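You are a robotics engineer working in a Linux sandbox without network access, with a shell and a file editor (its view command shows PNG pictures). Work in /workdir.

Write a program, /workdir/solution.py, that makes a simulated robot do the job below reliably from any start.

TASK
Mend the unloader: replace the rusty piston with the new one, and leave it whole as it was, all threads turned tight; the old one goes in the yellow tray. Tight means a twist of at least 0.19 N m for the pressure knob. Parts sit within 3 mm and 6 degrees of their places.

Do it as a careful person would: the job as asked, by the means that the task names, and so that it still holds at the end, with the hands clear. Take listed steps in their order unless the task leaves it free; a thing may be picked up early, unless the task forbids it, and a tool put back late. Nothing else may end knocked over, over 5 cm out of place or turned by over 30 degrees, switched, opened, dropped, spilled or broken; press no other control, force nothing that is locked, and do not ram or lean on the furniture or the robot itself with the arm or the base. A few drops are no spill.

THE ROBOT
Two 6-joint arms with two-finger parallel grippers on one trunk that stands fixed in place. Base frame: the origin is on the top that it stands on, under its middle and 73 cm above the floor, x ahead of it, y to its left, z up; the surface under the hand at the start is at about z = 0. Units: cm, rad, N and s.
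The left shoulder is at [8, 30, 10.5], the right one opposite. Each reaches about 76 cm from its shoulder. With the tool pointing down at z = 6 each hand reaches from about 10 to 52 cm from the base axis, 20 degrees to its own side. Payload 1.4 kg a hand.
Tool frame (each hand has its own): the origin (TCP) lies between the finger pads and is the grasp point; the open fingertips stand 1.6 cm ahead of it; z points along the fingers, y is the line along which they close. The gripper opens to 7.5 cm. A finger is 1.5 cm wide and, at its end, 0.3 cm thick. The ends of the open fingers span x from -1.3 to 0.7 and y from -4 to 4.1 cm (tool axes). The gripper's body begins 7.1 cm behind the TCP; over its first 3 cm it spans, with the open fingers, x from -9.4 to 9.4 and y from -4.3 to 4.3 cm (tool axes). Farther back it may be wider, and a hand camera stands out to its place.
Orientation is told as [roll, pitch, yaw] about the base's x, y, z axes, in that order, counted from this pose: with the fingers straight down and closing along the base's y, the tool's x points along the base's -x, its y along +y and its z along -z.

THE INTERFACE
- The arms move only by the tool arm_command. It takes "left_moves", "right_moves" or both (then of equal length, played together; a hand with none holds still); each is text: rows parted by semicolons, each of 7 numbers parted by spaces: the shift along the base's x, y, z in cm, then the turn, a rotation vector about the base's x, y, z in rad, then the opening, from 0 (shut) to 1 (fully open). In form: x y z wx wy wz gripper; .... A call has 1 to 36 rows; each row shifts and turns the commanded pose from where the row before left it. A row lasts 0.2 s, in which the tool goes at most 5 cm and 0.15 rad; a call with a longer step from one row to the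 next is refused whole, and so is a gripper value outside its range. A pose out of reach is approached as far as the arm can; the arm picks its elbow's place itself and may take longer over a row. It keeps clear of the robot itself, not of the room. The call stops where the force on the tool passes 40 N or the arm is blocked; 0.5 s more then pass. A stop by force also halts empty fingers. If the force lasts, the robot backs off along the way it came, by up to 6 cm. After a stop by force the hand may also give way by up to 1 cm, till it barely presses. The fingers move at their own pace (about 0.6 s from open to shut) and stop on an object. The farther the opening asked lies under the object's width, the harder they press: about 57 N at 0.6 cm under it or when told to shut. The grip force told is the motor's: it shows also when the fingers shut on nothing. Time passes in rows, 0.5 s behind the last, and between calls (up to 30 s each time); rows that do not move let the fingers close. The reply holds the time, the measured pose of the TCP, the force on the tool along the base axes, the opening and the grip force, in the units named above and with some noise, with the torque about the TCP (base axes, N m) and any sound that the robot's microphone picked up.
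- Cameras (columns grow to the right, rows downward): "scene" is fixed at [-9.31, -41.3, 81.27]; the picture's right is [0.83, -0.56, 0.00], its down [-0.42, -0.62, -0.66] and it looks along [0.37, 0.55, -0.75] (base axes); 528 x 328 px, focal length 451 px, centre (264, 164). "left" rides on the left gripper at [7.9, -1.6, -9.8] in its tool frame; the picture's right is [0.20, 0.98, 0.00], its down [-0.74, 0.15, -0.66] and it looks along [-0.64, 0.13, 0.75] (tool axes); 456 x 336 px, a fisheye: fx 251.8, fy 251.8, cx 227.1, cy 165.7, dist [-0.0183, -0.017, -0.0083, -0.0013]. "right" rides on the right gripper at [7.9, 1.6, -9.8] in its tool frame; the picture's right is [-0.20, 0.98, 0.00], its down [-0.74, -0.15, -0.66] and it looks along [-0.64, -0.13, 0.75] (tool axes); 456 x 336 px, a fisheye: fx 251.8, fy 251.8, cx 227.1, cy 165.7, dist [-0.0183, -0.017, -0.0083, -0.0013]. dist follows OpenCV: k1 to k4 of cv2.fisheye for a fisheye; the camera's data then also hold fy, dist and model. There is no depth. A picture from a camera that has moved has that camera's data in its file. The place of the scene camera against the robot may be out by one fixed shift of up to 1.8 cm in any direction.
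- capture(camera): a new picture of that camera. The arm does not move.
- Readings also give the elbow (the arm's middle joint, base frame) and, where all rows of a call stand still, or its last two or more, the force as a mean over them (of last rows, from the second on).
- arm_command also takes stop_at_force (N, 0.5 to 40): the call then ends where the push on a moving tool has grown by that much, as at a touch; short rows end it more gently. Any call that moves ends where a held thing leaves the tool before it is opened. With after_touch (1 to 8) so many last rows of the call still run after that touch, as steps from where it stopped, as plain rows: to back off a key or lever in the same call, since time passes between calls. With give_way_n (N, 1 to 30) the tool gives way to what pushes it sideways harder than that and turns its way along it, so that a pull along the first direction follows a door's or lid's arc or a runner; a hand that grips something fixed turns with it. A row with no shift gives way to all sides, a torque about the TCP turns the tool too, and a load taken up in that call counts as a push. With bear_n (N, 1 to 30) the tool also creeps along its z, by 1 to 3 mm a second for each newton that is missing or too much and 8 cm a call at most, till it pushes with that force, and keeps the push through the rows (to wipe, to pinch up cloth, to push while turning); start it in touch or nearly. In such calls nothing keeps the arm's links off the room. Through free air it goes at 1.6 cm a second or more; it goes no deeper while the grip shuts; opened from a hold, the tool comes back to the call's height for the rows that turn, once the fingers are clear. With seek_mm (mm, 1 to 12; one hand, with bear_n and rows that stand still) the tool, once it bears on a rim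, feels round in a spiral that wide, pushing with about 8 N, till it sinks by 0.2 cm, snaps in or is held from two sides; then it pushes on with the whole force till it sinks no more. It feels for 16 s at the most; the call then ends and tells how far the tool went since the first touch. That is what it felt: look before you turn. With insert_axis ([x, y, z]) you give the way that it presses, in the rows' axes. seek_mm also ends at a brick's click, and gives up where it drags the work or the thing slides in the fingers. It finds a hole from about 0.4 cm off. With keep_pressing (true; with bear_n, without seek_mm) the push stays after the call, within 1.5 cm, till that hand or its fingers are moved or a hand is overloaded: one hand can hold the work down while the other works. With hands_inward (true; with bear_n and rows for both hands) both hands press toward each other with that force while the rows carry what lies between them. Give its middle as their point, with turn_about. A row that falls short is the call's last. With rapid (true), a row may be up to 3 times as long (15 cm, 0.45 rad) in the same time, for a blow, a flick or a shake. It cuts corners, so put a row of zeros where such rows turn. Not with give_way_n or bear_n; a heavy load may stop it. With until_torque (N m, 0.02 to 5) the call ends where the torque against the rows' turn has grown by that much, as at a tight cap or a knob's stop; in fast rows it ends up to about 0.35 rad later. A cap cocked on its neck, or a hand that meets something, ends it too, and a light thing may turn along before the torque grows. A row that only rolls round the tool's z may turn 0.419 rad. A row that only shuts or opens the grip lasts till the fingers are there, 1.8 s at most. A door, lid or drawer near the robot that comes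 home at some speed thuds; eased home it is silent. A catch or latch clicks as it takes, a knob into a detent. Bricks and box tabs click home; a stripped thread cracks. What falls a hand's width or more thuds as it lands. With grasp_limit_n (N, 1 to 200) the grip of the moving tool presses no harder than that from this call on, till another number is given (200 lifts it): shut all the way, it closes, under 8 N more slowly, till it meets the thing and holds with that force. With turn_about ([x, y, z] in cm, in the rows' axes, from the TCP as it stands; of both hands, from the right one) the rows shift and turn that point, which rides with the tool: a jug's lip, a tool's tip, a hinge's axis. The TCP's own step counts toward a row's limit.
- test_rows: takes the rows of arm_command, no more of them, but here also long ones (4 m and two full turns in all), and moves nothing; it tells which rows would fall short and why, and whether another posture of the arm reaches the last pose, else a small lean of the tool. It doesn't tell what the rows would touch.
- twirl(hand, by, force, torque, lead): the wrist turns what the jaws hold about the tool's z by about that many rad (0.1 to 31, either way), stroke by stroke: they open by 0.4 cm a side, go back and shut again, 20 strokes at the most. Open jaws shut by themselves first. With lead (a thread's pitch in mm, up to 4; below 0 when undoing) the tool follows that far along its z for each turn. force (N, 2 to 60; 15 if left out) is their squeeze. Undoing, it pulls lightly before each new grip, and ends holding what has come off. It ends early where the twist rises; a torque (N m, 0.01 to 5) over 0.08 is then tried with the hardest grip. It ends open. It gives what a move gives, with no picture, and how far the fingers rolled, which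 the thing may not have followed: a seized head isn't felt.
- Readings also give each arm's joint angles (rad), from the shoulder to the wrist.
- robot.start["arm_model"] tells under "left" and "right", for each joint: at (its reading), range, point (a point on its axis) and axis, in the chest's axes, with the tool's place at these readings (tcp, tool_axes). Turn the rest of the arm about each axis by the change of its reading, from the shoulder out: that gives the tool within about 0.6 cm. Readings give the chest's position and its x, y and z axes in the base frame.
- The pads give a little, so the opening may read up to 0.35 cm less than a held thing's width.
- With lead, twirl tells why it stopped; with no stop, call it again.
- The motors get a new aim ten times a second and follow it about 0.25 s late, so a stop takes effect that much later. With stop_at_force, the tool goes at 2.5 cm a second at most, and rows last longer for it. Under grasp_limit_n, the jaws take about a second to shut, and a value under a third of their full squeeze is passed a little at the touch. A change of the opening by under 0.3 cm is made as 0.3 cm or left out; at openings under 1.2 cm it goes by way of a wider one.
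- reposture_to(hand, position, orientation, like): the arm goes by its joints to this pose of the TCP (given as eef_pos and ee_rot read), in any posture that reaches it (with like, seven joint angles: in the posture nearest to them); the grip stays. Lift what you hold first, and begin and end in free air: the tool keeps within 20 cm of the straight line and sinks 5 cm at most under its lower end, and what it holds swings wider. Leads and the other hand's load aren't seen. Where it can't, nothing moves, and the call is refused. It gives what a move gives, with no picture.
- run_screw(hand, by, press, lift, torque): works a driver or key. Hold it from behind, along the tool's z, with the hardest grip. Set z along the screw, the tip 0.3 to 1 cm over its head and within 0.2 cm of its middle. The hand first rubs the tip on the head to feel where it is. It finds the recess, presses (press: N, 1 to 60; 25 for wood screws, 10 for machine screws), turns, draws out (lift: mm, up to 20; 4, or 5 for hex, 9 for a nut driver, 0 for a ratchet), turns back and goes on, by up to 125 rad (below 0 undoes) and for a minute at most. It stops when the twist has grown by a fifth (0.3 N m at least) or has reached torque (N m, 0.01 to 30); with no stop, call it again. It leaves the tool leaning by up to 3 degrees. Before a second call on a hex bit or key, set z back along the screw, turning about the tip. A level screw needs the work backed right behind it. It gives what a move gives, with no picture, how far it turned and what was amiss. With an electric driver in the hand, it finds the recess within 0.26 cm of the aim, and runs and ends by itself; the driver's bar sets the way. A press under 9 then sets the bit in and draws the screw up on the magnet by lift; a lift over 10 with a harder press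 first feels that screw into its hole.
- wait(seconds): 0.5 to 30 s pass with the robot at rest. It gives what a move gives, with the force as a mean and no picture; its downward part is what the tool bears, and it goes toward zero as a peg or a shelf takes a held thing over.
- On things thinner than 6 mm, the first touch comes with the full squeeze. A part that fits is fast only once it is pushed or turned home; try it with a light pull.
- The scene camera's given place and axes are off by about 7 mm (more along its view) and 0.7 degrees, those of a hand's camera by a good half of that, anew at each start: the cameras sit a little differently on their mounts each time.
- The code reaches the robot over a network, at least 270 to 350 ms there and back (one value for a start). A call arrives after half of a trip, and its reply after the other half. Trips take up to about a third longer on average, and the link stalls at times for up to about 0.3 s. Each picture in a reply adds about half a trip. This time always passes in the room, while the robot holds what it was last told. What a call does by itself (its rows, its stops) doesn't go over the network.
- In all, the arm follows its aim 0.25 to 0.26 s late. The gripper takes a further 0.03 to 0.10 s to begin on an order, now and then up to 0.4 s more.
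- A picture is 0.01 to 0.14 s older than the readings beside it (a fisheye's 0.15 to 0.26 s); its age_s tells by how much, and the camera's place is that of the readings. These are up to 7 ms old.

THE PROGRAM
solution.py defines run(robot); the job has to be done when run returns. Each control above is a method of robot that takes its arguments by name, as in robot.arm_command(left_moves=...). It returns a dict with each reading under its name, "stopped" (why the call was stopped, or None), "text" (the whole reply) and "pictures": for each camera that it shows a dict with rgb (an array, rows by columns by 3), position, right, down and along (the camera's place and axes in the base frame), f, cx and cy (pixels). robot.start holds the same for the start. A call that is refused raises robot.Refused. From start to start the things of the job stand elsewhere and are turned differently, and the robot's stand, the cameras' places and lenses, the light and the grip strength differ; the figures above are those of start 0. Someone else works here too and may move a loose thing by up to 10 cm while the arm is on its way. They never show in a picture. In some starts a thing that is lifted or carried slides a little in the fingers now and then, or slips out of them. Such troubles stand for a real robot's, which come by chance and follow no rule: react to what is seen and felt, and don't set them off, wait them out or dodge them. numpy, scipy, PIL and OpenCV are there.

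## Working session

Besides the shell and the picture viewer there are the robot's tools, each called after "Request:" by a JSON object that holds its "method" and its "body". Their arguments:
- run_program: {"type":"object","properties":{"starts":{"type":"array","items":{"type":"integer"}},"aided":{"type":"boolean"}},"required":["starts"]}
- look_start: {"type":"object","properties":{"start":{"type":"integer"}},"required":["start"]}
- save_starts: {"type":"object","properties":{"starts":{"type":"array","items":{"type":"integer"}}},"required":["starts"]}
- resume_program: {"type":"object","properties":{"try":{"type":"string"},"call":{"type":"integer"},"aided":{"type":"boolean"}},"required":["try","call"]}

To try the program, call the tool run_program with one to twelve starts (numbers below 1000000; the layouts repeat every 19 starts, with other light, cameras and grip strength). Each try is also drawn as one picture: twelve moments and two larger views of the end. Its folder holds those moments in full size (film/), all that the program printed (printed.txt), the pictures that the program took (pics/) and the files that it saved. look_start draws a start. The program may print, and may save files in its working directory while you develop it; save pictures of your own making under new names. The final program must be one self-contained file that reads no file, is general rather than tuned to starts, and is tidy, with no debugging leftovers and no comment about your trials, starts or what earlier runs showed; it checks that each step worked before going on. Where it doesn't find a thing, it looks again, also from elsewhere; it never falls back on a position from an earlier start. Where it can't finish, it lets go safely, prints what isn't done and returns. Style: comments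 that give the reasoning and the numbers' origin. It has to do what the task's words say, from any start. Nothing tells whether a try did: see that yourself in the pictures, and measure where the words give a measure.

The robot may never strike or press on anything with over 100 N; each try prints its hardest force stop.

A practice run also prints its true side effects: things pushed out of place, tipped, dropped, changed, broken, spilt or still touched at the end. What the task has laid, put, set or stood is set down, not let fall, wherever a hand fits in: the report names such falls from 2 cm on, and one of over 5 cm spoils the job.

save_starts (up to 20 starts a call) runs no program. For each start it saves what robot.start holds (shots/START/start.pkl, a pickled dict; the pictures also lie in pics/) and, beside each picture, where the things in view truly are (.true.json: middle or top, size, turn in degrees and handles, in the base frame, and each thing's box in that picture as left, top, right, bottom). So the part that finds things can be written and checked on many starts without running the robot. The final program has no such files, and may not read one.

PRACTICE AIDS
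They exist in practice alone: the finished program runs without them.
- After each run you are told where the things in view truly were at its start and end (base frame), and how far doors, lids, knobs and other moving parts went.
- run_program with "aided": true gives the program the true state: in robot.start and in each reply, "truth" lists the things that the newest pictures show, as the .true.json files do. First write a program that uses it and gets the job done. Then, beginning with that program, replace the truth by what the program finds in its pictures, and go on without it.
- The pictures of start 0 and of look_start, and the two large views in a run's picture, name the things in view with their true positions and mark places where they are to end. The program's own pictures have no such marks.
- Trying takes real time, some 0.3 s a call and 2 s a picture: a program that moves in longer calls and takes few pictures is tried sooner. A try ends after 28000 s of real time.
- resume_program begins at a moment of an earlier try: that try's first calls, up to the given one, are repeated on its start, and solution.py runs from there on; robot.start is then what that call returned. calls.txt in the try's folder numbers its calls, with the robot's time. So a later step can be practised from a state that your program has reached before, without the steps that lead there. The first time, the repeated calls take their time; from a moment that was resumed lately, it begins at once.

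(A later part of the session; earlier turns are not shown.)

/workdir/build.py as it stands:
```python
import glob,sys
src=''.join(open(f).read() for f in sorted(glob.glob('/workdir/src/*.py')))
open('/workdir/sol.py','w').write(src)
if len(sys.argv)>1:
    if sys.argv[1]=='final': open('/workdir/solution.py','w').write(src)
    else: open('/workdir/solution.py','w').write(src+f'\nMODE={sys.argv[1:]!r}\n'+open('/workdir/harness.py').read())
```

```bash
cd /workdir && cat src/50_bench.py src/55_plan.py
```

```text
# ---------------------------------------------------------------------------- the bench

LEAFLET_SLOPE = 0.42  # how far its face leans back for each cm of height, at the least
OWN_HALF_WIDTH = 25.0  # the tape lines lie so far from the valve; beyond them is other work
NEIGHBOUR_HEIGHT, NEIGHBOUR_LEAFLETS = 7.5, 18.0  # its tallest thing; its leaflets' x from the valve
TRUNK = Solid(((6.0, 0.0, 10.0), (3.5, 10.0, 90.0)), np.zeros(3), UP)
ARM_FEET = [Solid(((4.0, 0.0, 12.0),), foot, UP) for foot in grid([6.0], [30.0, -30.0])]
ARM_PLATE_HALF = (3.7, 10.2)

PLAIN = 1.45  # so many times a part's least contrast is more than anything else on the bench has
IN_VALVE = 0.4  # the contrast from which a part counts as seen in the valve

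Tray = namedtuple("Tray", "centre yaw")
Edge = namedtuple("Edge", "point normal")  # the leaflet's foot; the normal points into it


def box_distance(points, centre, yaw, half, top):
    local = (points - at(centre, 0.0)) @ turn(yaw * UP)
    out = np.concatenate([abs(local[..., :2]) - half, local[..., 2:] - top], -1)
    return length(np.maximum(out, 0)) + np.minimum(out.max(-1), 0)


class Bench:
    """What stands on the bench, as far as it has been seen."""

    def __init__(self, valve, parts):
        self.valve, self.parts, self.tray = valve, parts, None
        # Until it is seen, the leaflet counts as standing as near as leaves room to work.
        self.leaflet = Edge(valve.foot + 7.0 * X, X)

    def solids(self, without=None):
        return self.valve.solids() + [part.solid for part in self.parts
                                      if part.solid is not None and part is not without]

    def room(self, places):
        """How far places lie inside this job's part of the bench."""
        level = places * [1, 1, 0]
        gaps = [box_distance(level, column.foot, 0.0, ARM_PLATE_HALF, 9.0) for column in ARM_FEET]
        return np.min(gaps + [(self.leaflet.point - places) @ self.leaflet.normal, places[..., 0] - 2.0,
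                              OWN_HALF_WIDTH + 2.0 - abs(places[..., 1] - self.valve.foot[1]),
                              TRUNK.distance(level + 5 * UP)], 0)

    def to_tray(self, points):
        """How far points lie outside the tray's outline, as seen from above (below 0: inside)."""
        if self.tray is None:
            return np.full(points.shape[:-1], np.inf)
        return box_distance(points, *self.tray, TRAY_HALF, 100.0)

    def to_tray_wall(self, points):
        """The wall slopes in by about 0.6 cm."""
        return np.maximum(abs(self.to_tray(points) + 0.3) - 0.3, points[..., 2] - TRAY_RIM)

    def to_plate(self, points):
        return box_distance(points, self.valve.foot, self.valve.yaw, PLATE_HALF, 1.0)

    def floor(self, places):
        """The points on which things stand at these places."""
        level = places * [1, 1, 0]
        return level + np.where(self.to_tray(level) < 0, TRAY_FLOOR, 0.0)[..., None] * UP

    def clearance(self, points, without=None):
        """The least distance from the points to anything but the bench top."""
        inside = OWN_HALF_WIDTH + 1.0 - abs(points[:, 1] - self.valve.foot[1])
        leaflet = LEAFLET_SLOPE * points[:, 2] + np.where(
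            inside > 0, (self.leaflet.point - points) @ self.leaflet.normal,
            self.valve.foot[0] + NEIGHBOUR_LEAFLETS - points[:, 0])
        neighbours = np.maximum(inside, points[:, 2] - NEIGHBOUR_HEIGHT)
        gaps = [solid.distance(points) for solid in self.solids(without) + [TRUNK, *ARM_FEET]]
        return np.min(gaps + [0.9 * leaflet, neighbours, self.to_tray_wall(points), self.to_plate(points)])

    def places(self, step):
        """A grid over this job's part of the bench."""
        places = self.valve.foot + grid(span(36.0, step), span(OWN_HALF_WIDTH, step))
        return places[self.room(places) > 0]

    def colour(self, view):
        """Scale the view's layers to the bench top, where enough of it shows."""
        places = self.places(1.5)
        places = places[(self.to_tray(places) > 1) & (self.to_plate(places) > 1)]
        balance(view, places[view.sees(places, self.solids())])
        return view


def balance(view, places):
    if len(places) > 20:
        columns, rows = view.project(places).astype(int).T
        view.set_colours(np.median(view.rgb[rows, columns], 0))


def find_leaflet(views, bench):
    """The straight line beyond the valve where grey bench turns into white paper, or None."""
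    best, best_score = None, 12.0
    for yaw in span(0.24, 0.03):
        normal = heading(yaw)
        feet = bench.valve.foot + np.arange(5.0, 28.0, 0.2)[:, None] * X
        points = feet[:, None] + span(15.0, 1.0)[:, None] * np.cross(UP, normal)
        scores = np.zeros(len(feet))
        for view in views:
            before, beyond = (view.value(BRIGHT, points + gap * normal) for gap in (-0.6, 0.5))
            paper = (before < 1.35) & (view.value(YELLOW, points + 0.5 * normal) < 0.45 * beyond)
            scores += (np.clip((beyond - before) / 0.4, -1, 1) * paper * view.sees(points)).sum(1)
        if scores.max() > best_score:
            best, best_score = Edge(feet[np.argmax(scores)], normal), scores.max()
    return best


def find_tray(views, bench):
    """The rectangle of the tray's size that covers the most yellow and the least bare bench."""
    step = 0.4
    xs, ys = np.arange(0.0, 60.0, step), bench.valve.foot[1] + span(OWN_HALF_WIDTH + 6, step)
    # At half its height the tray's near and far side overhang its outline alike.
    points = grid(xs, ys, [TRAY_RIM / 2]).reshape(len(xs), len(ys), 3)
    votes = np.zeros(points.shape[:2])
    for view in views:
        bright, yellowness, redness = (view.value(layer, points) for layer in (BRIGHT, YELLOW, RED))
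        yellow = (yellowness > 0.55 * bright) & (bright > 0.4) & (view.value(GREEN, points) > 0)
        bare = (abs(yellowness) + abs(redness) < 0.2) & (abs(bright - 1) < 0.35)
        votes += (1.0 * yellow - bare) * view.sees(points, bench.solids()) * (bench.room(points) > -3)
    votes = np.clip(votes, -1, 1).astype(np.float32)
    # The tape lines and the valve's brass cannot fill a third of the rectangle.
    best, best_score = None, 0.35
    window = grid(span(9.2, step), span(9.2, step))
    for yaw in np.arange(0, np.pi, 0.07):
        shape = box_distance(window, np.zeros(3), yaw, np.add(TRAY_HALF, 0.3), 1.0) < 0
        shape = shape.reshape(round(np.sqrt(len(window))), -1) / shape.sum()
        scores = cv2.filter2D(votes, -1, shape, borderType=cv2.BORDER_CONSTANT)
        if scores.max() > best_score:
            best, best_score = Tray(at(points.reshape(-1, 3)[np.argmax(scores)], 0.0), yaw), scores.max()
    if best is not None and bench.tray is not None:
        # Where only a part of it shows, the known place is the better one as long as it fits.
        if votes[box_distance(points, *bench.tray, np.add(TRAY_HALF, 0.3), 9.0) < 0].mean() > best_score - 0.05:
            return bench.tray
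    return best


def free_pixels(view, bench, part, solids):
    """A mask of the pixels that show neither the hand nor another known thing."""
    columns, rows = (np.arange(1.0, size, 3.0) for size in view.size)
    places, over = (view.on_level(grid(columns, rows)[:, :2], z) for z in (0.0, TRAY_RIM))
    free = (view.sees(places, bench.solids(without=part) + [TRUNK, *ARM_FEET, *solids], margin=0.4)
            & (bench.room(places) > 0.4) & (bench.to_plate(places) > 0.4))
    tray_floor = np.maximum(bench.to_tray(places), bench.to_tray(over)) < -1.0
    free, tray_floor = (cv2.resize(np.float32(mask.reshape(len(columns), -1).T), tuple(view.size),
                                   interpolation=cv2.INTER_NEAREST) for mask in (free, tray_floor))
    if part.layer == STEEL:  # any edge counts for steel, so those of the tray's rim, tape and brass must go
        yellow = np.uint8(view.layers[YELLOW] > 0.4 * view.layers[BRIGHT] + 0.1)
        free *= 1 - cv2.dilate(cv2.erode(yellow, np.ones((2, 2))), np.ones((7, 7))) * (1 - tray_floor)
    return free


def colours_agree(view, part, solid):
    """Whether a match has the part's tint, and a red disc at its near end just if the part has one there."""
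    inside = (solid.skin() + solid.middle) / 2
    tint = np.median(view.value(BLUE, inside) / (view.value(BRIGHT, inside) + 0.02))
    if abs(np.clip(tint, -0.7, 0.7) - part.tint) > 0.35:
        return False
    side = np.sign((view.eye - solid.middle) @ solid.axis)
    end = solid.middle + side * part.height / 2 * solid.axis
    shows = side * unit(view.eye - end) @ solid.axis > 0.25 and view.sees(end[None])[0]
    if not shows or RED not in [layer for _, _, layer in part.marks]:
        return True
    return is_red(*(view.value(layer, end) for layer in (RED, GREEN, BRIGHT))) == (side > 0)


def resting(part, tilt, yaw, place):
    """The part as it stands or lies on a point, with its middle over it."""
    solid = part.about(place, np.cos(tilt) * UP + np.sin(tilt) * heading(yaw))
    return part.placed(solid.foot + solid.extent(-UP) * UP, solid.axis)


def matches(view, part, bench, near, radius, attitudes, free):
    """The part's best contrast and Solid for each attitude and each tile of the bench round a place."""
    tiles = near + grid(*[3.0 * span(np.ceil(radius / 3.0 - 0.5), 1.0)] * 2)
    for tile in bench.floor(tiles[(apart(tiles, near) < radius + 1.0) & (bench.room(tiles) > -1.0)]):
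        pixel = length(tile - view.eye) / view.focal[0]  # its width in cm there
        if pixel > 0.14 or not view.sees(tile + grid([-1, 1], [-1, 1], [0.0, part.height])).any():
            continue
        shifts = grid(*[span(1.5, 1.8 * pixel)] * 2)
        for tilt, yaw in attitudes:
            solid = resting(part, tilt, yaw, tile)
            outline = part_outline(part, solid, view.eye, step=0.3)
            pixels, normals = view.edges(outline)
            # Within a tile each point moves in the picture along a nearly straight line.
            slopes = np.array([view.project(outline.points + way / 2) - view.project(outline.points - way / 2)
                               for way in (X, Y)])
            scores = contrast(view, outline, pixels + np.tensordot(shifts[:, :2], slopes, 1), normals, 1.3, free)
            if scores.max() > 0.6 * part.sure:
                yield scores.max(), part.placed(solid.foot + shifts[np.argmax(scores)], solid.axis)


def find_part(view, part, bench, near, radius, fallen=True, likely=UP, solids=()):
    """The part on the bench within a radius of a place: its contrast and its Solid (or None).

    With fallen it may also lie or stand on its head; any but the likely axis has to fit better.
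    """
    free = free_pixels(view, bench, part, solids)
    best = part.sure, None
    for tilt in (0.0, *part.tilts)[:None if fallen else 1]:
        yaws = np.arange(28) * np.pi / 14 if tilt % np.pi else [0.0]
        found = sorted(matches(view, part, bench, near, radius, [(tilt, yaw) for yaw in yaws], free),
                       key=lambda match: -match[0])
        for solid in islice((solid for _, solid in found if colours_agree(view, part, solid)), 5):
            yaw_doubt = 0.15 if tilt % np.pi else 1e-3
            solid = fit_part(view, part, solid, [0.3, 0.3, 0.15, 1e-3, 1e-3, yaw_doubt], reaches=(3, 2, 2))
            if part.reversible and solid.axis @ likely < -0.5:
                solid = part.about(solid.middle, -solid.axis)
            outline = part_outline(part, solid, view.eye)
            score = contrast_in_place(view, outline, free)
            if part.band and tilt:
                # Shadows have edges too, but no green ring. The ring looks alike from both ends,
                # so the steel has to tell where the stem lies.
                ring, steel = (contrast_in_place(view, kept(outline, outline.layers == layer), free)
                               for layer in (GREEN, STEEL))
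                score = (score + steel) / 2 * min(2 * ring, 1.0)
            score *= 1.0 if solid.axis @ likely > 0.95 else 0.9 if tilt < np.pi else 0.8
            if score > best[0]:
                best = score, solid
    return best


def find_in_valve(view, part, bench, solids=()):
    """The part where it sits in the valve, or on top of what is in there: its contrast and Solid."""
    solids, foot = bench.solids(without=part) + list(solids), bench.valve.foot
    best = 0.0, None
    for z in np.arange(part.seat - 0.8, part.clear + 0.3, 0.2):
        solid = part.placed(at(foot, z))
        outline = part_outline(part, solid, view.eye)
        outline = kept(outline, view.sees(outline.points, solids, margin=-0.1))
        if len(outline.points) < 15:
            continue
        play = np.clip(0.3 * (z - part.seat), 0.08, 0.6)  # the higher it is, the less it is guided
        outline, shift = shifted_onto_edges(view, outline, grid(*[span(play, 0.08)] * 2), 1.3)
        score = contrast_in_place(view, outline) * (1 - 0.3 * length(shift))
        if score > best[0]:
            best = score, part.placed(solid.foot + shift)
    return best


def find_load(view, part, solid, tool_axes):
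    """A held part as the picture shows it. It stays square to the pads, but may have slid down."""
    def fitted(start, doubt):
        fit = fit_part(view, part, start, [0.2, 0.03, doubt, 0.003, 0.01, 0.003], tool_axes, reaches=(5, 3, 2, 1.5))
        return sharpness(view, visible(view, part_outline(part, fit, view.eye), ())), fit

    # Along the sight line a shift hardly shows, so the search runs along the way down only.
    outline = visible(view, part_outline(part, solid, view.eye), ())
    if len(outline.points) < 10:
        return solid
    _, shift = shifted_onto_edges(view, outline, np.arange(-0.6 * part.height, 1.2, 0.08)[:, None] * UP, 1.3)
    firm, slid = fitted(solid, 0.1), fitted(part.placed(solid.foot + shift, solid.axis), 0.2)
    return slid[1] if slid[0] > 1.1 * firm[0] else firm[1]


def sharpness(view, outline):
    """How strong the edges are that lie right on an outline."""
    pixels, normals = view.edges(outline)
    offsets, strength = strongest_edges(view, outline.layers, pixels, normals, 2)
    return np.mean(np.tanh(np.maximum(strength, 0) / 0.1) / (1 + (offsets / 0.7) ** 2))


# ----------------------------------------------------------------------------- planning

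SPINS = span(1.8, 0.15)  # the wrist rolls 2.06 either way
LEANS = (0.3, 0.5, 0.7, -0.3, -0.45, -0.57)  # beyond these the camera or the heels are lower than the fingertips
SKEWS = (0.4, -0.4, 0.8, -0.8, np.pi / 2)  # the shutting fingers turn a part square, or take it by its ends

# The way that the hand points, its pitch, and how far it is open before it shuts.
Grasp = namedtuple("Grasp", "arm yaw pitch opening")


def raised(arm, pose, height):
    """The pose moved up or down till the lowest point of hand and load is at a height."""
    return lifted(pose, height - arm.skin(pose)[:, 2].min())


def route(bench, arm, goal):
    """Up, across and down to the goal, as low as is clear of everything; or None."""
    here, opening = arm.pose(), max(arm.opening, arm.grip)
    lowest = max(raised(arm, pose, TRANSIT).point[2] for pose in (here, goal))
    for margin, slide in ((1.2, arm.slide), (0.3, arm.slide), (0.3, 0.0)):
        for height in np.arange(max(lowest, min(here.point[2], goal.point[2])), 24.0, 1.0):
            up, over = (lifted(pose, max(height - pose.point[2], 0.0)) for pose in (here, goal))
            probes = arm.path(up, over, step=1.0)
            if probes is None:
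                break
            if all(arm.skin(pose, opening)[:, 2].min() > TRANSIT - 0.5
                   and bench.clearance(arm.skin(pose, opening, slide)) > margin for pose in probes[1:] or probes):
                legs = [arm.path(here, up, step=1.5), arm.path(up, over), arm.path(over, goal, step=1.5)]
                # A row of standstill at each corner keeps the lagging arm from cutting it.
                return None if None in legs else [pose for leg in legs for pose in leg + leg[-1:]]
    return None


def merit(bench, arm, pose, part, opening, rise=1.0):
    """How good a pose is for taking or leaving a part; None if the hand does not reach it,
    does not fit there or cannot rise from it."""
    above = arm.leaned(lifted(pose, rise), 0.25) if arm.slack(pose) > 0.03 else None
    if above is None:
        return None
    position, axes = arm.tool_at(pose)
    # The camera's line of sight to the fingers must be free as well.
    sight = np.linspace(0.45, 1.0, 8)[:, None] * arm.mount[0]
    in_valve = apart(pose.point, bench.valve.foot) < 1.0
    points = [hand_points(opening), sight] + ([] if in_valve or arm.load is None else [arm.load.skin()])
    gap = bench.clearance(position + np.vstack(points) @ axes.T, without=part)
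    if in_valve:
        gap = min(gap, 0.2)  # the fingertips come that near its neck at any spin
    elif gap < 0.4:
        return None
    return (min(gap, 2.0) - 12 * length(above.tilt - pose.tilt) - length(pose.tilt)
            - 0.15 * abs(pose.spin - arm.pose().spin) - 0.1 * abs(pose.spin))


def ranked(bench, arm, poses, part, openings, rise=1.0):
    """The numbers of the poses that have a merit, the best first. One opening may stand for all."""
    merits = {n: merit(bench, arm, pose, part, opening, rise)
              for n, (pose, opening) in enumerate(zip(poses, np.broadcast_to(openings, len(poses)))) if pose}
    return sorted((n for n in merits if merits[n] is not None), key=lambda n: -merits[n])


def best_pose(bench, arm, poses, part, openings, rise=1.0):
    """The number of the best pose that will do and that the robot permits, or None."""
    return next((n for n in ranked(bench, arm, poses, part, openings, rise) if arm.permits(poses[n])), None)


def grasp_pose(grasp, part, solid):
    """The empty hand's pose round a part on the bench; None if the fingers cannot get low enough."""
    closing = heading(grasp.yaw + np.pi / 2)
    point, tilt = solid.foot + part.hold * UP, -grasp.pitch * closing
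    if solid.tilt > 0.1 or grasp.pitch:
        pinch, floor = solid.foot + part.pinch * solid.axis, solid.middle[2] - solid.extent(-UP)
        point = pinch - (pinch - solid.middle) @ closing * closing + 0.6 * turn(tilt) @ UP
        point[2] = max(point[2], floor + least_height(grasp.pitch))
        if point[2] - finger_depth(grasp.pitch) > pinch[2] - 0.35:
            return None
    return Pose(point, wrapped(grasp.yaw - grasp.arm.bearing(point)), tilt)


def best_grasp(bench, arm, part, solid, pitches, skews, most_tilt):
    """An arm's best grasp at one of the pitches, or None.

    The fingers close across a lying part, or askew to that. The hand must be able to
    set the part down again with less than the most tilt.
    """
    bare = copy(arm)
    bare.empty()
    yaws = arm.bearing(solid.middle) + SPINS
    if abs(solid.axis[2]) < 0.99:
        yaws = direction(solid.axis) + np.r_[skews, np.add(skews, np.pi)]
    for spare in (SPARE, SPARE / 2, SPARE / 4):
        grasps, poses = [], []
        for yaw, pitch in product(yaws, pitches):
            half_width = max(solid.extent(heading(yaw + side)) for side in (np.pi / 2, -np.pi / 2))
            grasp = Grasp(arm, yaw, pitch, 2 * (half_width + spare))
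            pose = grasp_pose(grasp, part, solid)
            if (pose is not None and grasp.opening < FULL_OPENING
                    and landing(part, solid.in_axes(*bare.tool_at(pose)))[1] < most_tilt):
                grasps.append(grasp)
                poses.append(pose)
        if (n := best_pose(bench, bare, poses, part, [grasp.opening for grasp in grasps])) is not None:
            return grasps[n]
    return None


def plan_grasp(bench, arms, part, solid, direct=False):
    """The grasp that best helps to get a part upright into the first of the arms, or None.

    A standing part is taken from above: by that arm, or by the other to pass it on; beyond
    their reach, with a lean. A fallen one is taken with a lean towards its top, so that the
    opposite lean stands it up; failing that in any way, to lay it down at a better spot.
    With direct, only the first of these ways counts.
    """
    level = [0.0]
    if solid.tilt < 0.1:
        ways, arms = [(level, level, 0.1), (LEANS, level, 0.1)], arms[:1] if direct else arms
    else:
        ways = [(LEANS, level, solid.tilt - 0.3), *product((level, LEANS), (level, SKEWS), [np.inf])]
        arms = sorted(arms, key=lambda arm: apart(arm.base, solid.middle))
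    return next(filter(None, (best_grasp(bench, arm, part, solid, *way)
                              for way in ways[:1 if direct else None] for arm in arms)), None)


def landed(arm, part, pose):
    """The Solid that the load will be when it has been let go at a pose."""
    return resting(part, landing(part, arm.load)[1], direction(arm.tool_at(pose)[1] @ arm.load.axis), pose.point)


def parking_pose(bench, arm, part, arms):
    """Where to set the load down: clear of all else, near the valve, and fit for the next grasp."""
    lies = landing(part, arm.load)[1] % np.pi > 0
    spots = bench.places(3.0 if lies else 1.5)
    gaps = [bench.room(spots) - 4.5, bench.to_tray(spots) - 3.0, bench.to_plate(spots) - 3.5,
            apart(spots, bench.valve.foot) - 8.0]
    # Over a fallen part a hand will have to lean, which takes up some 12 cm.
    gap = np.min(gaps + [apart(spots, other.solid.middle) - (5.0 if other.solid.tilt < 0.1 else 12.0)
                         for other in bench.parts if other.solid], 0)
    # An arm works best from 20 to 38 cm from its foot.
    strain = sum(np.maximum(abs(apart(spots, user.base) - 29.0) - 9.0, 0) for user in {arm, arms[0]})
    order = np.argsort(0.2 * apart(spots, bench.valve.foot) + 0.25 * strain - np.minimum(gap, 6.0 if lies else 2.5))
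    # It may come to rest a cm off and, if it lies, a little askew; at best the next grasp allows for that.
    misses = [(0 * X, 0.0), (X, 0.2), (-X, -0.2), (Y, -0.2), (-Y, 0.2)]
    for allowed, spot in product((misses, misses[:1]), spots[order[gap[order] > 0]][:60]):
        poses = [Pose(spot, spin) for spin in SPINS]
        for n in ranked(bench, arm, poses, part, part.opening):
            solids = (landed(arm, part, Pose(spot + shift, SPINS[n] + skew)) for shift, skew in allowed)
            if all(plan_grasp(bench, arms, part, solid, direct=True) for solid in solids):
                if arm.permits(poses[n]):
                    return poses[n]
            elif not lies:  # another spin would leave it just the same
                break
    return None


def tray_pose(bench, arm, part):
    """Where to set the load down in the tray, as near its middle as the arm reaches; or None."""
    offsets = grid(span(2.0, 1.0), span(3.5, 1.75), [TRAY_FLOOR]) @ turn(bench.tray.yaw * UP).T
    for lean, offset in product((0.0, 0.3), offsets[np.argsort(length(offsets))]):
        poses = [arm.leaned(Pose(bench.tray.centre + offset, spin), lean) for spin in SPINS]
        if (n := best_pose(bench, arm, poses, part, part.opening)) is not None:
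            return poses[n]
    return None


def viewpoints(bench, arms, places):
    """Poses from which a hand's camera looks over the bench: arm, pose and which places show well."""
    for arm, place, spin in product(arms, bench.places(6.0), (0.0, 1.3, -1.3)):
        pose = arm.leaned(Pose(at(place, 12.0), spin), 0.6) if NEAR_FOOT < apart(place, arm.base) < 50 else None
        if pose is not None and bench.clearance(arm.skin(pose, FULL_OPENING)) > 1.5:
            view = arm.view_from(pose)
            # At 28 cm a pixel is 1.1 mm, a tenth of the piston's stem.
            yield arm, pose, view.sees(places + UP, bench.solids(), 1.0) & (length(places - view.eye) < 28)
```

```bash
cd /workdir && sed -n 1,330p src/60_job.py
```

```text
# ------------------------------------------------------------------------------ the job

TIGHT = 0.5  # N m read at the wrist: the 0.19 asked for, plus the joint's friction, plus margin


class Job:
    def __init__(self, robot):
        self.robot = robot
        left, right = self.arms = Arm(robot, "left"), Arm(robot, "right")
        left.other, right.other = right, left
        self.knob, self.spring, self.guide, self.old, self.new = self.parts = make_parts()
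        self.bench = None
        self.main = None  # the arm that does all work in the valve
        self.beneath = {self.guide: self.new, self.spring: self.guide, self.knob: self.spring}
        self.steps = ([(part, "bench") for part in (self.knob, self.spring, self.guide)] + [(self.old, "tray")]
                      + [(part, "valve") for part in (self.new, self.guide, self.spring, self.knob)])

    @property
    def out(self):
        return next((arm for arm in self.arms if arm.out), None)

    def nearest(self, place):
        """Both arms, the one nearer to a place first."""
        return sorted(self.arms, key=lambda arm: apart(arm.base, place))

    def mend(self):
        self.survey()
        while self.steps:
            self.bring(*self.steps[0])
            self.steps.pop(0)

    def bring(self, part, goal):
        """Get a part to the bench, the tray or the valve, or just to the side. What is held
        awkwardly, or by the wrong hand, is set down on the way and taken anew."""
        beneath = self.beneath.get(part) if goal == "valve" else None
        for _ in range(20):
            if goal == "bench" == part.place:
                return
            arms = self.nearest(self.bench.tray.centre) if goal == "tray" else [self.main, self.main.other]
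            if goal == "tray" and self.in_tray(part) and not plan_grasp(self.bench, arms, part, part.solid, True):
                return  # it has fallen in by itself, where the fingers hardly fit
            try:
                if part.place == "valve":
                    self.take_from_valve(part)
                elif part.place == "bench":
                    grasp = plan_grasp(self.bench, arms, part, part.solid)
                    if grasp is None and goal != "side":
                        self.make_room(part)
                    if grasp is None or not self.take_from_bench(grasp, part):
                        continue
                if goal == "tray" and self.scrap(self.out, part):
                    return
                if goal == "valve" and self.insert(self.out, part, beneath):
                    return
                if part.place == "hand":
                    self.park(self.out, part, arms)
                if goal == "side":
                    return
                if beneath and beneath.solid is None and not self.restore(beneath):
                    beneath = None  # it is there, and only does not show from over the valve
            except Blocked as trouble:
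                print(f"Planning anew: {trouble}.")
            except Lost as loss:
                how, where = loss.args
                print(f"The {part.name} {how}.")
                self.recover(part, at(where, 0.0))
        raise Failed(f"the {part.name} does not get to the {goal}")

    def restore(self, part):
        """Seek a part that no longer shows in the valve, and fit it again. True if it had come out."""
        self.recover(part, self.bench.valve.foot)
        gone = part.place == "bench"
        self.bring(part, "valve")
        return gone

    def withdraw(self):
        """Set down whatever a hand still holds, and get the hands clear."""
        arm, troubles = self.out, (Failed, Lost, self.robot.Refused)
        if arm is None:
            return
        if arm.load is not None:
            part = next(part for part in self.parts if part.place == "hand")
            with suppress(*troubles):
                if apart(arm.pose().point, self.bench.valve.foot) > 1.0:
                    self.park(arm, part, [arm])
            with suppress(*troubles):
                if arm.load is not None:
                    self.press_down(arm, arm.pose(), -0.8)
                    self.let_go(arm, part, "bench")
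        with suppress(*troubles):
            self.rest(arm)

    # --- getting about

    def rest(self, arm):
        """Fold an arm up in front of its own shoulder, out of the other one's way."""
        pose = Pose(at(arm.base + [15.0, 3.0 * np.sign(arm.base[1]), 0.0], 16.0), 0.0)
        if arm.out:
            self.travel(arm, pose)
            arm.out = False
        else:
            self.straight(arm, pose, 3.5)

    def travel(self, arm, goal):
        if arm.other.out:
            self.rest(arm.other)
        arm.out = True
        arm.trim *= 0.5  # most of it was friction, which the next move changes
        poses = route(self.bench, arm, goal)
        if poses is None or not arm.follow(poses):
            arm.barred.append(goal)
            raise Blocked(f"the {arm.side} hand has no clear way to {np.round(goal.point, 1)}")

    def gets_to(self, arm, goal):
        """Travel to a pose that the job can do without. True if the hand is there."""
        with suppress(Blocked):
            if route(self.bench, arm, goal) is not None and arm.permits(goal):
                self.travel(arm, goal)
                return True
        return False

    def straight(self, arm, goal, step=1.0):
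        """A slow move along a line that the caller knows to be free."""
        poses = arm.path(arm.pose(), goal, step)
        if poses is None:
            raise Blocked(f"the {arm.side} hand cannot reach {np.round(goal.point, 1)}")
        arm.follow(poses)

    def rise(self, arm, height):
        """Straight up, till the lowest point of hand and load is at a height."""
        goal = raised(arm, arm.pose(), height)
        if goal.point[2] > arm.pose().point[2]:
            self.straight(arm, goal)

    def valve_spin(self, arm, part, point):
        """The best spin for lifting a part out of the valve or lowering it in."""
        poses = [Pose(point, spin) for spin in SPINS]
        if (n := best_pose(self.bench, arm, poses, part, part.opening, part.clear - part.seat + 0.6)) is None:
            raise Failed("the valve is out of reach")
        return poses[n].spin

    # --- looking

    def coloured(self, view):
        if self.bench is not None:
            return self.bench.colour(view)
        places = grid(np.arange(10.0, 36.0), span(20.0, 1.0))
        balance(view, places[view.sees(places)])
        return view

    def look(self, arm):
        return self.coloured(arm.look())

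    def scene(self):
        return self.coloured(View(self.robot.capture(camera="scene")["pictures"]["scene"]))

    def survey(self):
        """Find the valve, calibrate both arms on it, and find the leaflet, the tray and the new piston."""
        scenes = [self.scene()]
        for arm in self.arms:
            arm.grip = FULL_OPENING
            self.rest(arm)
        scenes.insert(0, self.scene())
        for valve in filter(None, (find_valve(view, self.knob) for view in chain(scenes, self.glances()))):
            self.start_from(valve)
            first, second = self.nearest(valve.foot)
            looks = self.calibrate(first)
            if first.calibrated:
                break
            self.rest(first)
            first.uncalibrate()
            self.bench = None
        else:
            raise Failed("the valve is nowhere to be seen")
        valve = first.rebase(valve)
        self.start_from(valve)
        views = [arm.placed(view, arm.tool(read)) for arm, view, read in looks + self.calibrate(second)]
        self.main = next(arm for arm in self.nearest(valve.foot) if arm.calibrated)
        scenes = [view for view in scenes if anchor_on_knob(view, valve)]
        self.bench.leaflet = find_leaflet(views + scenes, self.bench) or self.bench.leaflet
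        self.locate_tray(views + scenes, valve.foot)
        sightings = [find_part(view, self.new, self.bench, at(view.eye, 0.0), 35.0, fallen=False) for view in views]
        if not self.locate(self.new, valve.foot, max(sightings, key=lambda sighting: sighting[0])):
            raise Failed("the new piston is nowhere to be seen")

    def start_from(self, valve):
        """Take a valve, with its parts in it and its knob on, as the middle of the bench."""
        self.bench = Bench(valve, self.parts)
        for part in (self.spring, self.guide, self.old):
            part.solid = part.placed(at(valve.foot, part.seat))
        self.knob.solid = self.knob.placed(at(valve.foot, KNOB_SEAT))

    def glances(self):
        """Pictures of the bench's middle from each hand, taken high over all that stands there."""
        for (x, y, spin), arm in product(((18.0, 14.0, 0.0), (20.0, 8.0, 0.8), (22.0, 12.0, -0.6)), self.arms):
            side = np.sign(arm.base[1])
            self.straight(arm, Pose(np.array([x, side * y, 16.0]), side * spin), 3.5)
            view = self.look(arm)
            self.rest(arm)
            yield view

    def calibrate(self, arm):
        """Look at the valve from all round and fit the arm's model to what it shows.

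        Gives the looks: the arm, each picture, and the tool's pose as it was read.
        """
        valve, solids, looks = self.bench.valve, self.bench.solids(), []
        # The first look is from well clear, as the valve's place may be 3 cm off until then.
        for swing, back, height in ((0.0, 9.0, 16.0), (0.8, 7.0, 13.8), (1.6, 2.5, 13.8), (0.0, 1.0, 13.8),
                                    (-1.6, 2.5, 13.8), (-0.8, 7.0, 13.8)):
            yaw = arm.bearing(valve.foot) + swing
            point = at(valve.foot - back * heading(yaw), height)
            pose = arm.leaned(Pose(point, yaw - arm.bearing(point)), 0.5 if looks else 0.8)
            if pose is None or self.bench.clearance(arm.skin(pose)) < 1.2 or not self.gets_to(arm, pose):
                continue
            view = self.look(arm)
            looks.append((arm, view, arm.read))
            # In the mean of the pictures the fingers stay sharp and all else blurs.
            mean = copy(view)
            mean.rgb = np.mean([view.rgb for _, view, _ in looks], 0)
            arm.mount = measure_mount(self.coloured(mean), arm.told_mount) or arm.mount
            if anchor_on_knob(arm.placed(view, arm.tool()), valve) and swing_onto_plate(view, valve, solids):
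                information = sight_valve(view, valve, solids, (1.0, 0.1), with_disc=True)
                if information is not None:
                    arm.note_sighting(view, information)
                    arm.calibrate(valve)
            if not (arm.sightings or arm.other.sightings):
                break  # it is not there, so the closer looks would be blind moves
        return looks

    def look_at_valve(self, arm):
        """Look, and take the arm's last bit of error here out by the valve's plate."""
        view = self.look(arm)
        solids = self.bench.solids() + ([] if arm.load is None else [arm.held()])
        eye, axes = view.eye, view.axes
        if sight_valve(view, self.bench.valve, solids, (0.2, 0.003)) is not None:
            top = at(self.bench.valve.foot, 7.0)
            arm.shift = arm.shift + top - (eye + axes @ view.axes.T @ (top - view.eye))
        return arm.placed(view, arm.tool())

    def measure_load(self, arm, part, view):
        if part is not self.old:  # nothing has to fit with that one, and its rust blurs its edges
            arm.hold(part, find_load(view, part, arm.held(), arm.tool()[1]).in_axes(*arm.tool()))

    def sweep(self, near):
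        """Pictures of the bench, first round a place; in the end each spot has been seen from two sides."""
        places = self.bench.places(2.0)
        worth = np.exp(-apart(places, near) / 10.0)
        options = list(viewpoints(self.bench, [arm for arm in self.arms if arm.load] or self.arms, places))
        for _ in range(min(len(options), 20)):
            gains = [worth @ shown * (1.0 if arm.out else 0.5) for arm, _, shown in options]
            arm, pose, shown = options.pop(np.argmax(gains))
            if arm.load is None:
                arm.grip = FULL_OPENING
            if self.gets_to(arm, pose):
                worth[shown] *= 0.1
                yield self.look(arm)

    def locate_tray(self, views, near):
        more = self.sweep(near)
        while (tray := find_tray(views, self.bench)) is None:
            views = views + [next(more, None)]
            if views[-1] is None:
                raise Failed("the yellow tray is nowhere to be seen")
        self.bench.tray = tray

    def locate(self, part, near, best=(0.0, None)):
        """Sweep the bench till a part shows plainly; else its best likeness has to do. False if there is none."""
        views = self.sweep(near)
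        while best[0] < PLAIN * part.sure and (view := next(views, None)):
            best = max(best, find_part(view, part, self.bench, at(view.eye, 0.0), 28.0), key=lambda found: found[0])
        part.solid = best[1]
        return part.solid is not None

    def recover(self, part, near):
        """Find a part that has slipped out of the fingers or is not where it was."""
        arm, foot = self.out, self.bench.valve.foot
        part.place, part.solid = "bench", None
        arm.set_grip(max(part.opening, arm.opening))
        self.rise(arm, TRANSIT)
        over_valve = arm is self.main and apart(near, foot) < 3.0
        seated = part.placed(at(foot, part.seat))
        if over_valve:
            self.travel(arm, Pose(at(foot, part.clear + part.height + FINGERTIP + 0.5), arm.pose().spin))
            score, solid = find_in_valve(self.look_at_valve(arm), part, self.bench)
            if score > IN_VALVE:
                part.place = "valve"
                part.solid = solid if solid.foot[2] > part.seat + 0.3 and part is not self.old else seated
                return
        if not self.locate(part, near):
            if not over_valve:
                raise Failed(f"the {part.name} is lost")
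            part.place, part.solid = "valve", seated  # the fingers will tell

    def notice_changes(self, view, arm, part, place):
        """Someone may have moved the tray or another part to where the hand is about to go down."""
        self.bench.tray = find_tray([view], self.bench) or self.bench.tray
        for other in self.parts:
            if other.place == "bench" and other is not part and apart(other.solid.middle, place) < 17.0:
                score, solid = find_part(view, other, self.bench, at(place, 0.0), 6.0, fallen=False,
                                         solids=[arm.held()] if arm.load else [])
                if score > PLAIN * other.sure and apart(solid.middle, other.solid.middle) > 2.0:
                    other.solid = solid

    def resight(self, view, part, radius):
        """Note where a part on the bench is now. True if that is about where it was thought to be."""
        known = part.solid
        doubt = 2.0 if known.tilt < 0.1 else 3.5  # a lying piston may have been taken head for tail
        score, solid = find_part(view, part, self.bench, at(known.middle, 0.0), doubt, likely=known.axis)
        if score < PLAIN * part.sure and radius > doubt:
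            score, farther = find_part(view, part, self.bench, at(known.middle, 0.0), radius, likely=known.axis)
            solid = farther if score > PLAIN * part.sure else solid
            if solid is None:
                raise Lost("is not where it was", known.middle)
        part.solid = solid or known
        return apart(part.solid.middle, known.middle) < 1.2 and part.solid.axis @ known.axis > 0.95

    # --- taking

    def grasp(self, arm, part):
        """Shut the fingers on a part. The grip has to read its width; on a fallen part, any width."""
        opening = arm.grip
        if not arm.set_grip(0.0, part.width) and (part.solid.tilt < 0.1 or arm.opening < 0.8):
            arm.set_grip(opening)
            raise Lost("is not between the fingers", part.solid.middle)
        load = part.solid.in_axes(*arm.tool())
        # The fingers centre the part between them and square its side or its ends to their pads.
        axis = load.axis * ([1, 0, 1] if abs(load.axis[1]) < 0.75 else Y)
```

```bash
cd /workdir && sed -n 331,620p src/60_job.py
```

```text
        arm.hold(part, part.about(load.middle * [1, 0, 1], unit(axis)))
        part.place, part.solid = "hand", None

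    def take_from_valve(self, part):
        """Lift a part till it hangs free over the valve."""
        arm, point = self.main, part.solid.foot + part.hold * UP
        pose = Pose(point, -1.7 if part is self.knob else self.valve_spin(arm, part, point))
        arm.grip = part.opening
        self.travel(arm, raised(arm, pose, part.solid.foot[2] + part.height + 1.0))
        self.look_at_valve(arm)
        if part is self.knob:
            self.unscrew(arm)
        else:
            self.straight(arm, pose)
            arm.settle(pose, 0.1)
            self.look_at_valve(arm)
            arm.settle(pose, 0.1)
            self.grasp(arm, part)
        self.straight(arm, Pose(at(self.bench.valve.foot, part.clear + 0.8), arm.pose().spin), 0.5)
        self.measure_load(arm, part, self.look_at_valve(arm))

    def aim(self, grasp, part):
        """Look, and give the grasp's pose as it then is; None if it has to be planned anew."""
        view = self.look(grasp.arm)
        if not self.resight(view, part, 12.0):
            return None
        self.notice_changes(view, grasp.arm, part, part.solid.middle)
        pose = grasp_pose(grasp, part, part.solid)
        return pose if pose and merit(self.bench, grasp.arm, pose, part, grasp.opening) is not None else None

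    def take_from_bench(self, grasp, part):
        """Lift a part, with a look at each stage of the way down. False if the grasp has to be planned anew."""
        arm, pose = grasp.arm, grasp_pose(grasp, part, part.solid)
        # With its camera's side low the hand looks along the bench, which tells no distances.
        sighted = grasp.pitch <= 0
        arm.grip = grasp.opening
        self.travel(arm, raised(arm, pose if sighted else Pose(pose.point, pose.spin), TRANSIT + 0.5))
        if not (pose := self.aim(grasp, part)):
            return False
        self.travel(arm, raised(arm, pose, part.solid.middle[2] + part.solid.extent(UP) + 1.0))
        if sighted and not (pose := self.aim(grasp, part)):
            return False
        # Round a fallen part the fingertips come close to the bench, so the last bit goes by touch.
        short = 0.6 if part.solid.tilt > 0.1 or grasp.pitch else 0.0
        self.straight(arm, lifted(pose, short))
        arm.settle(lifted(pose, short), 0.15)
        if sighted and not self.resight(self.look(arm), part, 2.0):
            return False
        pose = grasp_pose(grasp, part, part.solid) or pose
        arm.settle(lifted(pose, short), 0.12)
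        if short:
            self.press_down(arm, lifted(pose, short), pose.point[2] + 0.1)
        self.grasp(arm, part)
        self.rise(arm, 2.5)
        self.measure_load(arm, part, self.look(arm))
        return True

    def make_room(self, part):
        """Move the nearest other part away from one that no hand can get at."""
        others = [other for other in self.parts if other.place == "bench" and other is not part
                  and apart(other.solid.middle, part.solid.middle) < 7.0 and not self.in_tray(other)]
        if not others:
            raise Failed(f"no hand can get at the {part.name}")
        self.bring(min(others, key=lambda other: apart(other.solid.middle, part.solid.middle)), "side")

    # --- setting down

    def press_down(self, arm, pose, lowest, steer_above=-np.inf):
        """Go down from a pose in steps till something holds the tip up; gives the pose asked last.

        The arm is a spring of about 3.5 N a cm, so a step or two too many press with 2 N.
        """
        height = arm.pose().point[2]
        while height > lowest:
            pose = lifted(pose, -0.4)
            arm.follow([pose])
            height, before = arm.pose().point[2], height
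            if before - height < 0.14 and height - pose.point[2] > 0.45:
                break
            if height > steer_above:
                arm.trim += 0.6 * arm.error(pose) * [1, 1, 0, 1, 1, 1]
        return pose

    def relax(self, arm):
        """Take the strain off the arm, so that it does not spring when the fingers open."""
        pose = arm.pose()
        arm.trim *= 0.5
        arm.follow([lifted(pose, -0.1)])

    def let_go(self, arm, part, place):
        self.relax(arm)
        part.place, part.solid = place, arm.held()
        arm.empty()
        arm.set_grip(np.clip(arm.opening + SPARE, part.opening, FULL_OPENING))

    def set_down(self, arm, part, choose_pose):
        """Carry the load to where a function says, and set it down if that place still is good
        in a close picture. False if the function knows no place."""
        for _ in range(4):
            pose = choose_pose()
            if pose is None:
                break
            self.travel(arm, raised(arm, pose, TRANSIT))
            view, floor = self.look(arm), self.bench.floor(pose.point)[2]
            self.measure_load(arm, part, view)
            if floor > 0 and find_tray([view], self.bench) is None:
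                self.locate_tray([view], pose.point)
                continue
            self.notice_changes(view, arm, part, pose.point)
            if self.bench.floor(pose.point)[2] != floor or merit(self.bench, arm, pose, part, part.opening) is None:
                continue
            # A leaning hand looks down along its load, so that a slide hardly shows.
            above = lifted(pose, 0.8 + abs(arm.pitch))
            self.straight(arm, above)
            self.press_down(arm, above, floor - 0.8)
            solid = landed(arm, part, pose._replace(point=at(arm.pose().point, floor)))
            self.let_go(arm, part, "bench")
            part.solid = solid
            self.rise(arm, TRANSIT + 0.5)
            self.resight(self.look(arm), part, 2.0)
            return True
        return False

    def park(self, arm, part, arms):
        if not self.set_down(arm, part, lambda: parking_pose(self.bench, arm, part, arms)):
            raise Failed(f"there is no free spot for the {part.name}")

    def scrap(self, arm, part):
        """True if the part has been set down in the tray and is seen there."""
        return self.set_down(arm, part, lambda: tray_pose(self.bench, arm, part)) and self.in_tray(part)

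    def in_tray(self, part):
        return part.place == "bench" and self.bench.to_tray(part.solid.middle) < -0.8

    # --- fitting

    def wiggle(self, arm, pose, radius):
        """Circle round a pose that presses lightly. True if the part sank."""
        height = arm.pose().point[2]
        ring = radius * heading(np.linspace(0, 2.25 * np.pi, 10))
        arm.follow([pose._replace(point=pose.point + offset) for offset in ring] + [pose])
        return arm.pose().point[2] < height - 0.2

    def lower_in(self, arm, part, pose):
        """Lower a part that hangs over the valve. True if it came down to its seat."""
        for _ in range(4):
            pose = self.press_down(arm, pose, part.seat - 0.8, steer_above=part.entry - 0.2)
            near_seat = arm.pose().point[2] < part.seat + 0.22
            # Friction swallows some 1.5 mm of each circle.
            if not any(self.wiggle(arm, pose, radius) for radius in ((0.3,) if near_seat else (0.3, 0.45, 0.6))):
                break
        return abs(arm.pose().point[2] - part.seat) < 0.3

    def holds_squarely(self, arm, part):
        """In any other grasp the fingers would meet the valve before the part is seated."""
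        return arm is self.main and -arm.load.axis[2] > np.cos(0.15) and arm.tip[2] > part.hold - 0.5

    def insert(self, arm, part, beneath):
        """Fit a part into the valve, over the one beneath. True if it sits, by touch and in the picture."""
        if not self.holds_squarely(arm, part):
            return False
        foot = self.bench.valve.foot
        spin = 1.7 if part is self.knob else self.valve_spin(arm, part, at(foot, part.seat))
        # It comes in so high that it clears the valve even if it has slid on the way.
        self.travel(arm, Pose(at(foot, part.clear + 0.7 + arm.slide), spin))
        self.measure_load(arm, part, self.look_at_valve(arm))
        # The fits take in 2 mm of error. Should the aim itself be off, the later tries go that far aside.
        for place in foot + 0.2 * np.array([0 * X, 0 * X, X, -X, Y, -Y]):
            hover = Pose(at(place, part.clear + 0.7), spin)
            self.straight(arm, hover, 0.5)
            for _ in range(2):
                view = self.look_at_valve(arm)
                self.measure_load(arm, part, view)
                if not self.holds_squarely(arm, part):
                    return False
                missing = beneath and find_in_valve(view, beneath, self.bench, [arm.held()])[0] < IN_VALVE
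                arm.settle(arm.leaned(hover, 0.5), 0.08)
            if missing:
                beneath.solid = None
                return False
            pose = Pose(at(place, part.entry + 0.7), spin)
            if part.clear > part.entry + 1.0:
                self.straight(arm, pose, 0.4)
            else:
                pose = hover
            if self.lower_in(arm, part, pose):
                break
        else:
            self.straight(arm, hover, 0.5)
            return False
        if part is self.knob:
            home = self.screw_on(arm)
        else:
            self.let_go(arm, part, "valve")
            home, part.solid = True, part.placed(at(foot, part.seat))
        self.rise(arm, part.solid.foot[2] + part.height + 1.0)
        score, solid = find_in_valve(self.look_at_valve(arm), part, self.bench)
        if score > IN_VALVE and solid.foot[2] > part.solid.foot[2] + 0.35:
            home, part.solid = False, solid
        return home

    # --- the knob

    def stroke_range(self, arm):
        """The least and the most spin that the wrist allows round the knob."""
        point = at(self.bench.valve.foot, KNOB_SEAT + self.knob.hold + 1.0)
        spins = [spin for spin in span(2.2, 0.05) if arm.leaned(Pose(point, spin), 0.04) is not None]
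        if not spins:
            raise Failed("the knob is out of reach")
        return spins[0] + 0.1, spins[-1] - 0.1

    def grip_knob(self, arm, spin):
        """Swing the open hand round the knob and take hold of it."""
        pose = Pose(self.knob.solid.foot + self.knob.hold * UP, spin)
        arm.follow(arm.path(arm.pose(), pose, step=1.0, angle=0.3), rapid=True)
        arm.settle(pose, 0.15, tries=2)
        self.grasp(arm, self.knob)

    def free_knob(self, arm, height):
        """Let go of the knob, whose foot now is at this height."""
        self.knob.place, self.knob.solid = "valve", self.knob.placed(at(self.bench.valve.foot, height))
        arm.empty()
        arm.set_grip(FULL_OPENING)

    def unscrew(self, arm):
        """Undo the knob stroke by stroke, till it comes up with the hand."""
        low, high = self.stroke_range(arm)
        for _ in range(14):
            height = self.knob.solid.foot[2]
            self.grip_knob(arm, low)
            start = arm.pose()
            rise = np.clip(self.knob.seat - height, 0, (high - low) / (2 * np.pi) * THREAD_PITCH)
            end = Pose(start.point + rise * UP, high)
            arm.follow(arm.path(start, end, angle=0.25), rapid=True)
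            before = arm.pose().point[2]
            # A pull of about 3 N lifts it once it has left the thread.
            arm.follow(arm.path(end, lifted(end, 0.9), step=0.45))
            if arm.pose().point[2] > before + 0.4:
                return
            self.free_knob(arm, height + rise)
        raise Failed("the knob does not come off")

    def screw_on(self, arm):
        """Turn the held knob till it is tight, and let go. True if that took the whole thread."""
        low, high = self.stroke_range(arm)
        turned = 0.0
        for stroke in range(12):
            if stroke:
                self.grip_knob(arm, high)
            start = arm.pose()
            # It is pressed down lightly, so that the thread takes.
            pose, firm = lifted(start, -0.5), 0
            while pose.spin > low and firm < 2:
                # The wrist twists by 9 N m a rad, and the knob stiffens over its last 0.17 rad.
                # So near the thread's end the steps are shorter than that, and shorter still in it.
                free = THREAD_TURN - 1.0 - turned - (start.spin - pose.spin)
                step = 0.025 if arm.twist > 0.17 else max(free, 0.13)
                end = pose._replace(spin=max(pose.spin - step, low))
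                arm.follow([pose] + arm.path(pose, end, angle=0.25), rapid=True)
                pose, firm = end, firm + 1 if arm.twist > TIGHT else 0
            turned += start.spin - arm.pose().spin
            if firm == 2:
                print(f"The knob holds {arm.twist:.2f} N m after {turned / (2 * np.pi):.2f} turns.")
                self.relax(arm)
            self.free_knob(arm, max(self.knob.seat - turned / (2 * np.pi) * THREAD_PITCH, KNOB_SEAT))
            if firm == 2:
                return turned > THREAD_TURN - np.pi
        return False


def run(robot):
    job = Job(robot)
    try:
        job.mend()
        print("Done: the new piston is in the valve and the rusty one in the tray.")
    except (Failed, robot.Refused) as trouble:
        left = ", ".join(f"{part.name} to the {goal}" for part, goal in job.steps)
        print(f"Stopped: {trouble}. Not done: {left}.")
    job.withdraw()
```

```bash
cd /workdir && python build.py final && python - <<'E'
import ast,re
s=open('solution.py').read()
ast.parse(s)
print(len(s.splitlines()), max(len(l) for l in s.splitlines()))
t=ast.parse(s)
names=[n.name for n in ast.walk(t) if isinstance(n,(ast.FunctionDef,ast.ClassDef))]
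for n in t.body:
    if isinstance(n,ast.Assign):
        for x in ast.walk(n.targets[0]):
            if isinstance(x,ast.Name): names.append(x.id)
    if isinstance(n,(ast.Import,ast.ImportFrom)):
        names+= [a.asname or a.name for a in n.names]
for n in names:
    if len(re.findall(r'\b'+re.escape(n)+r'\b',s))<2: print('unused',n)
E
```

```text
2053 120
unused run
```

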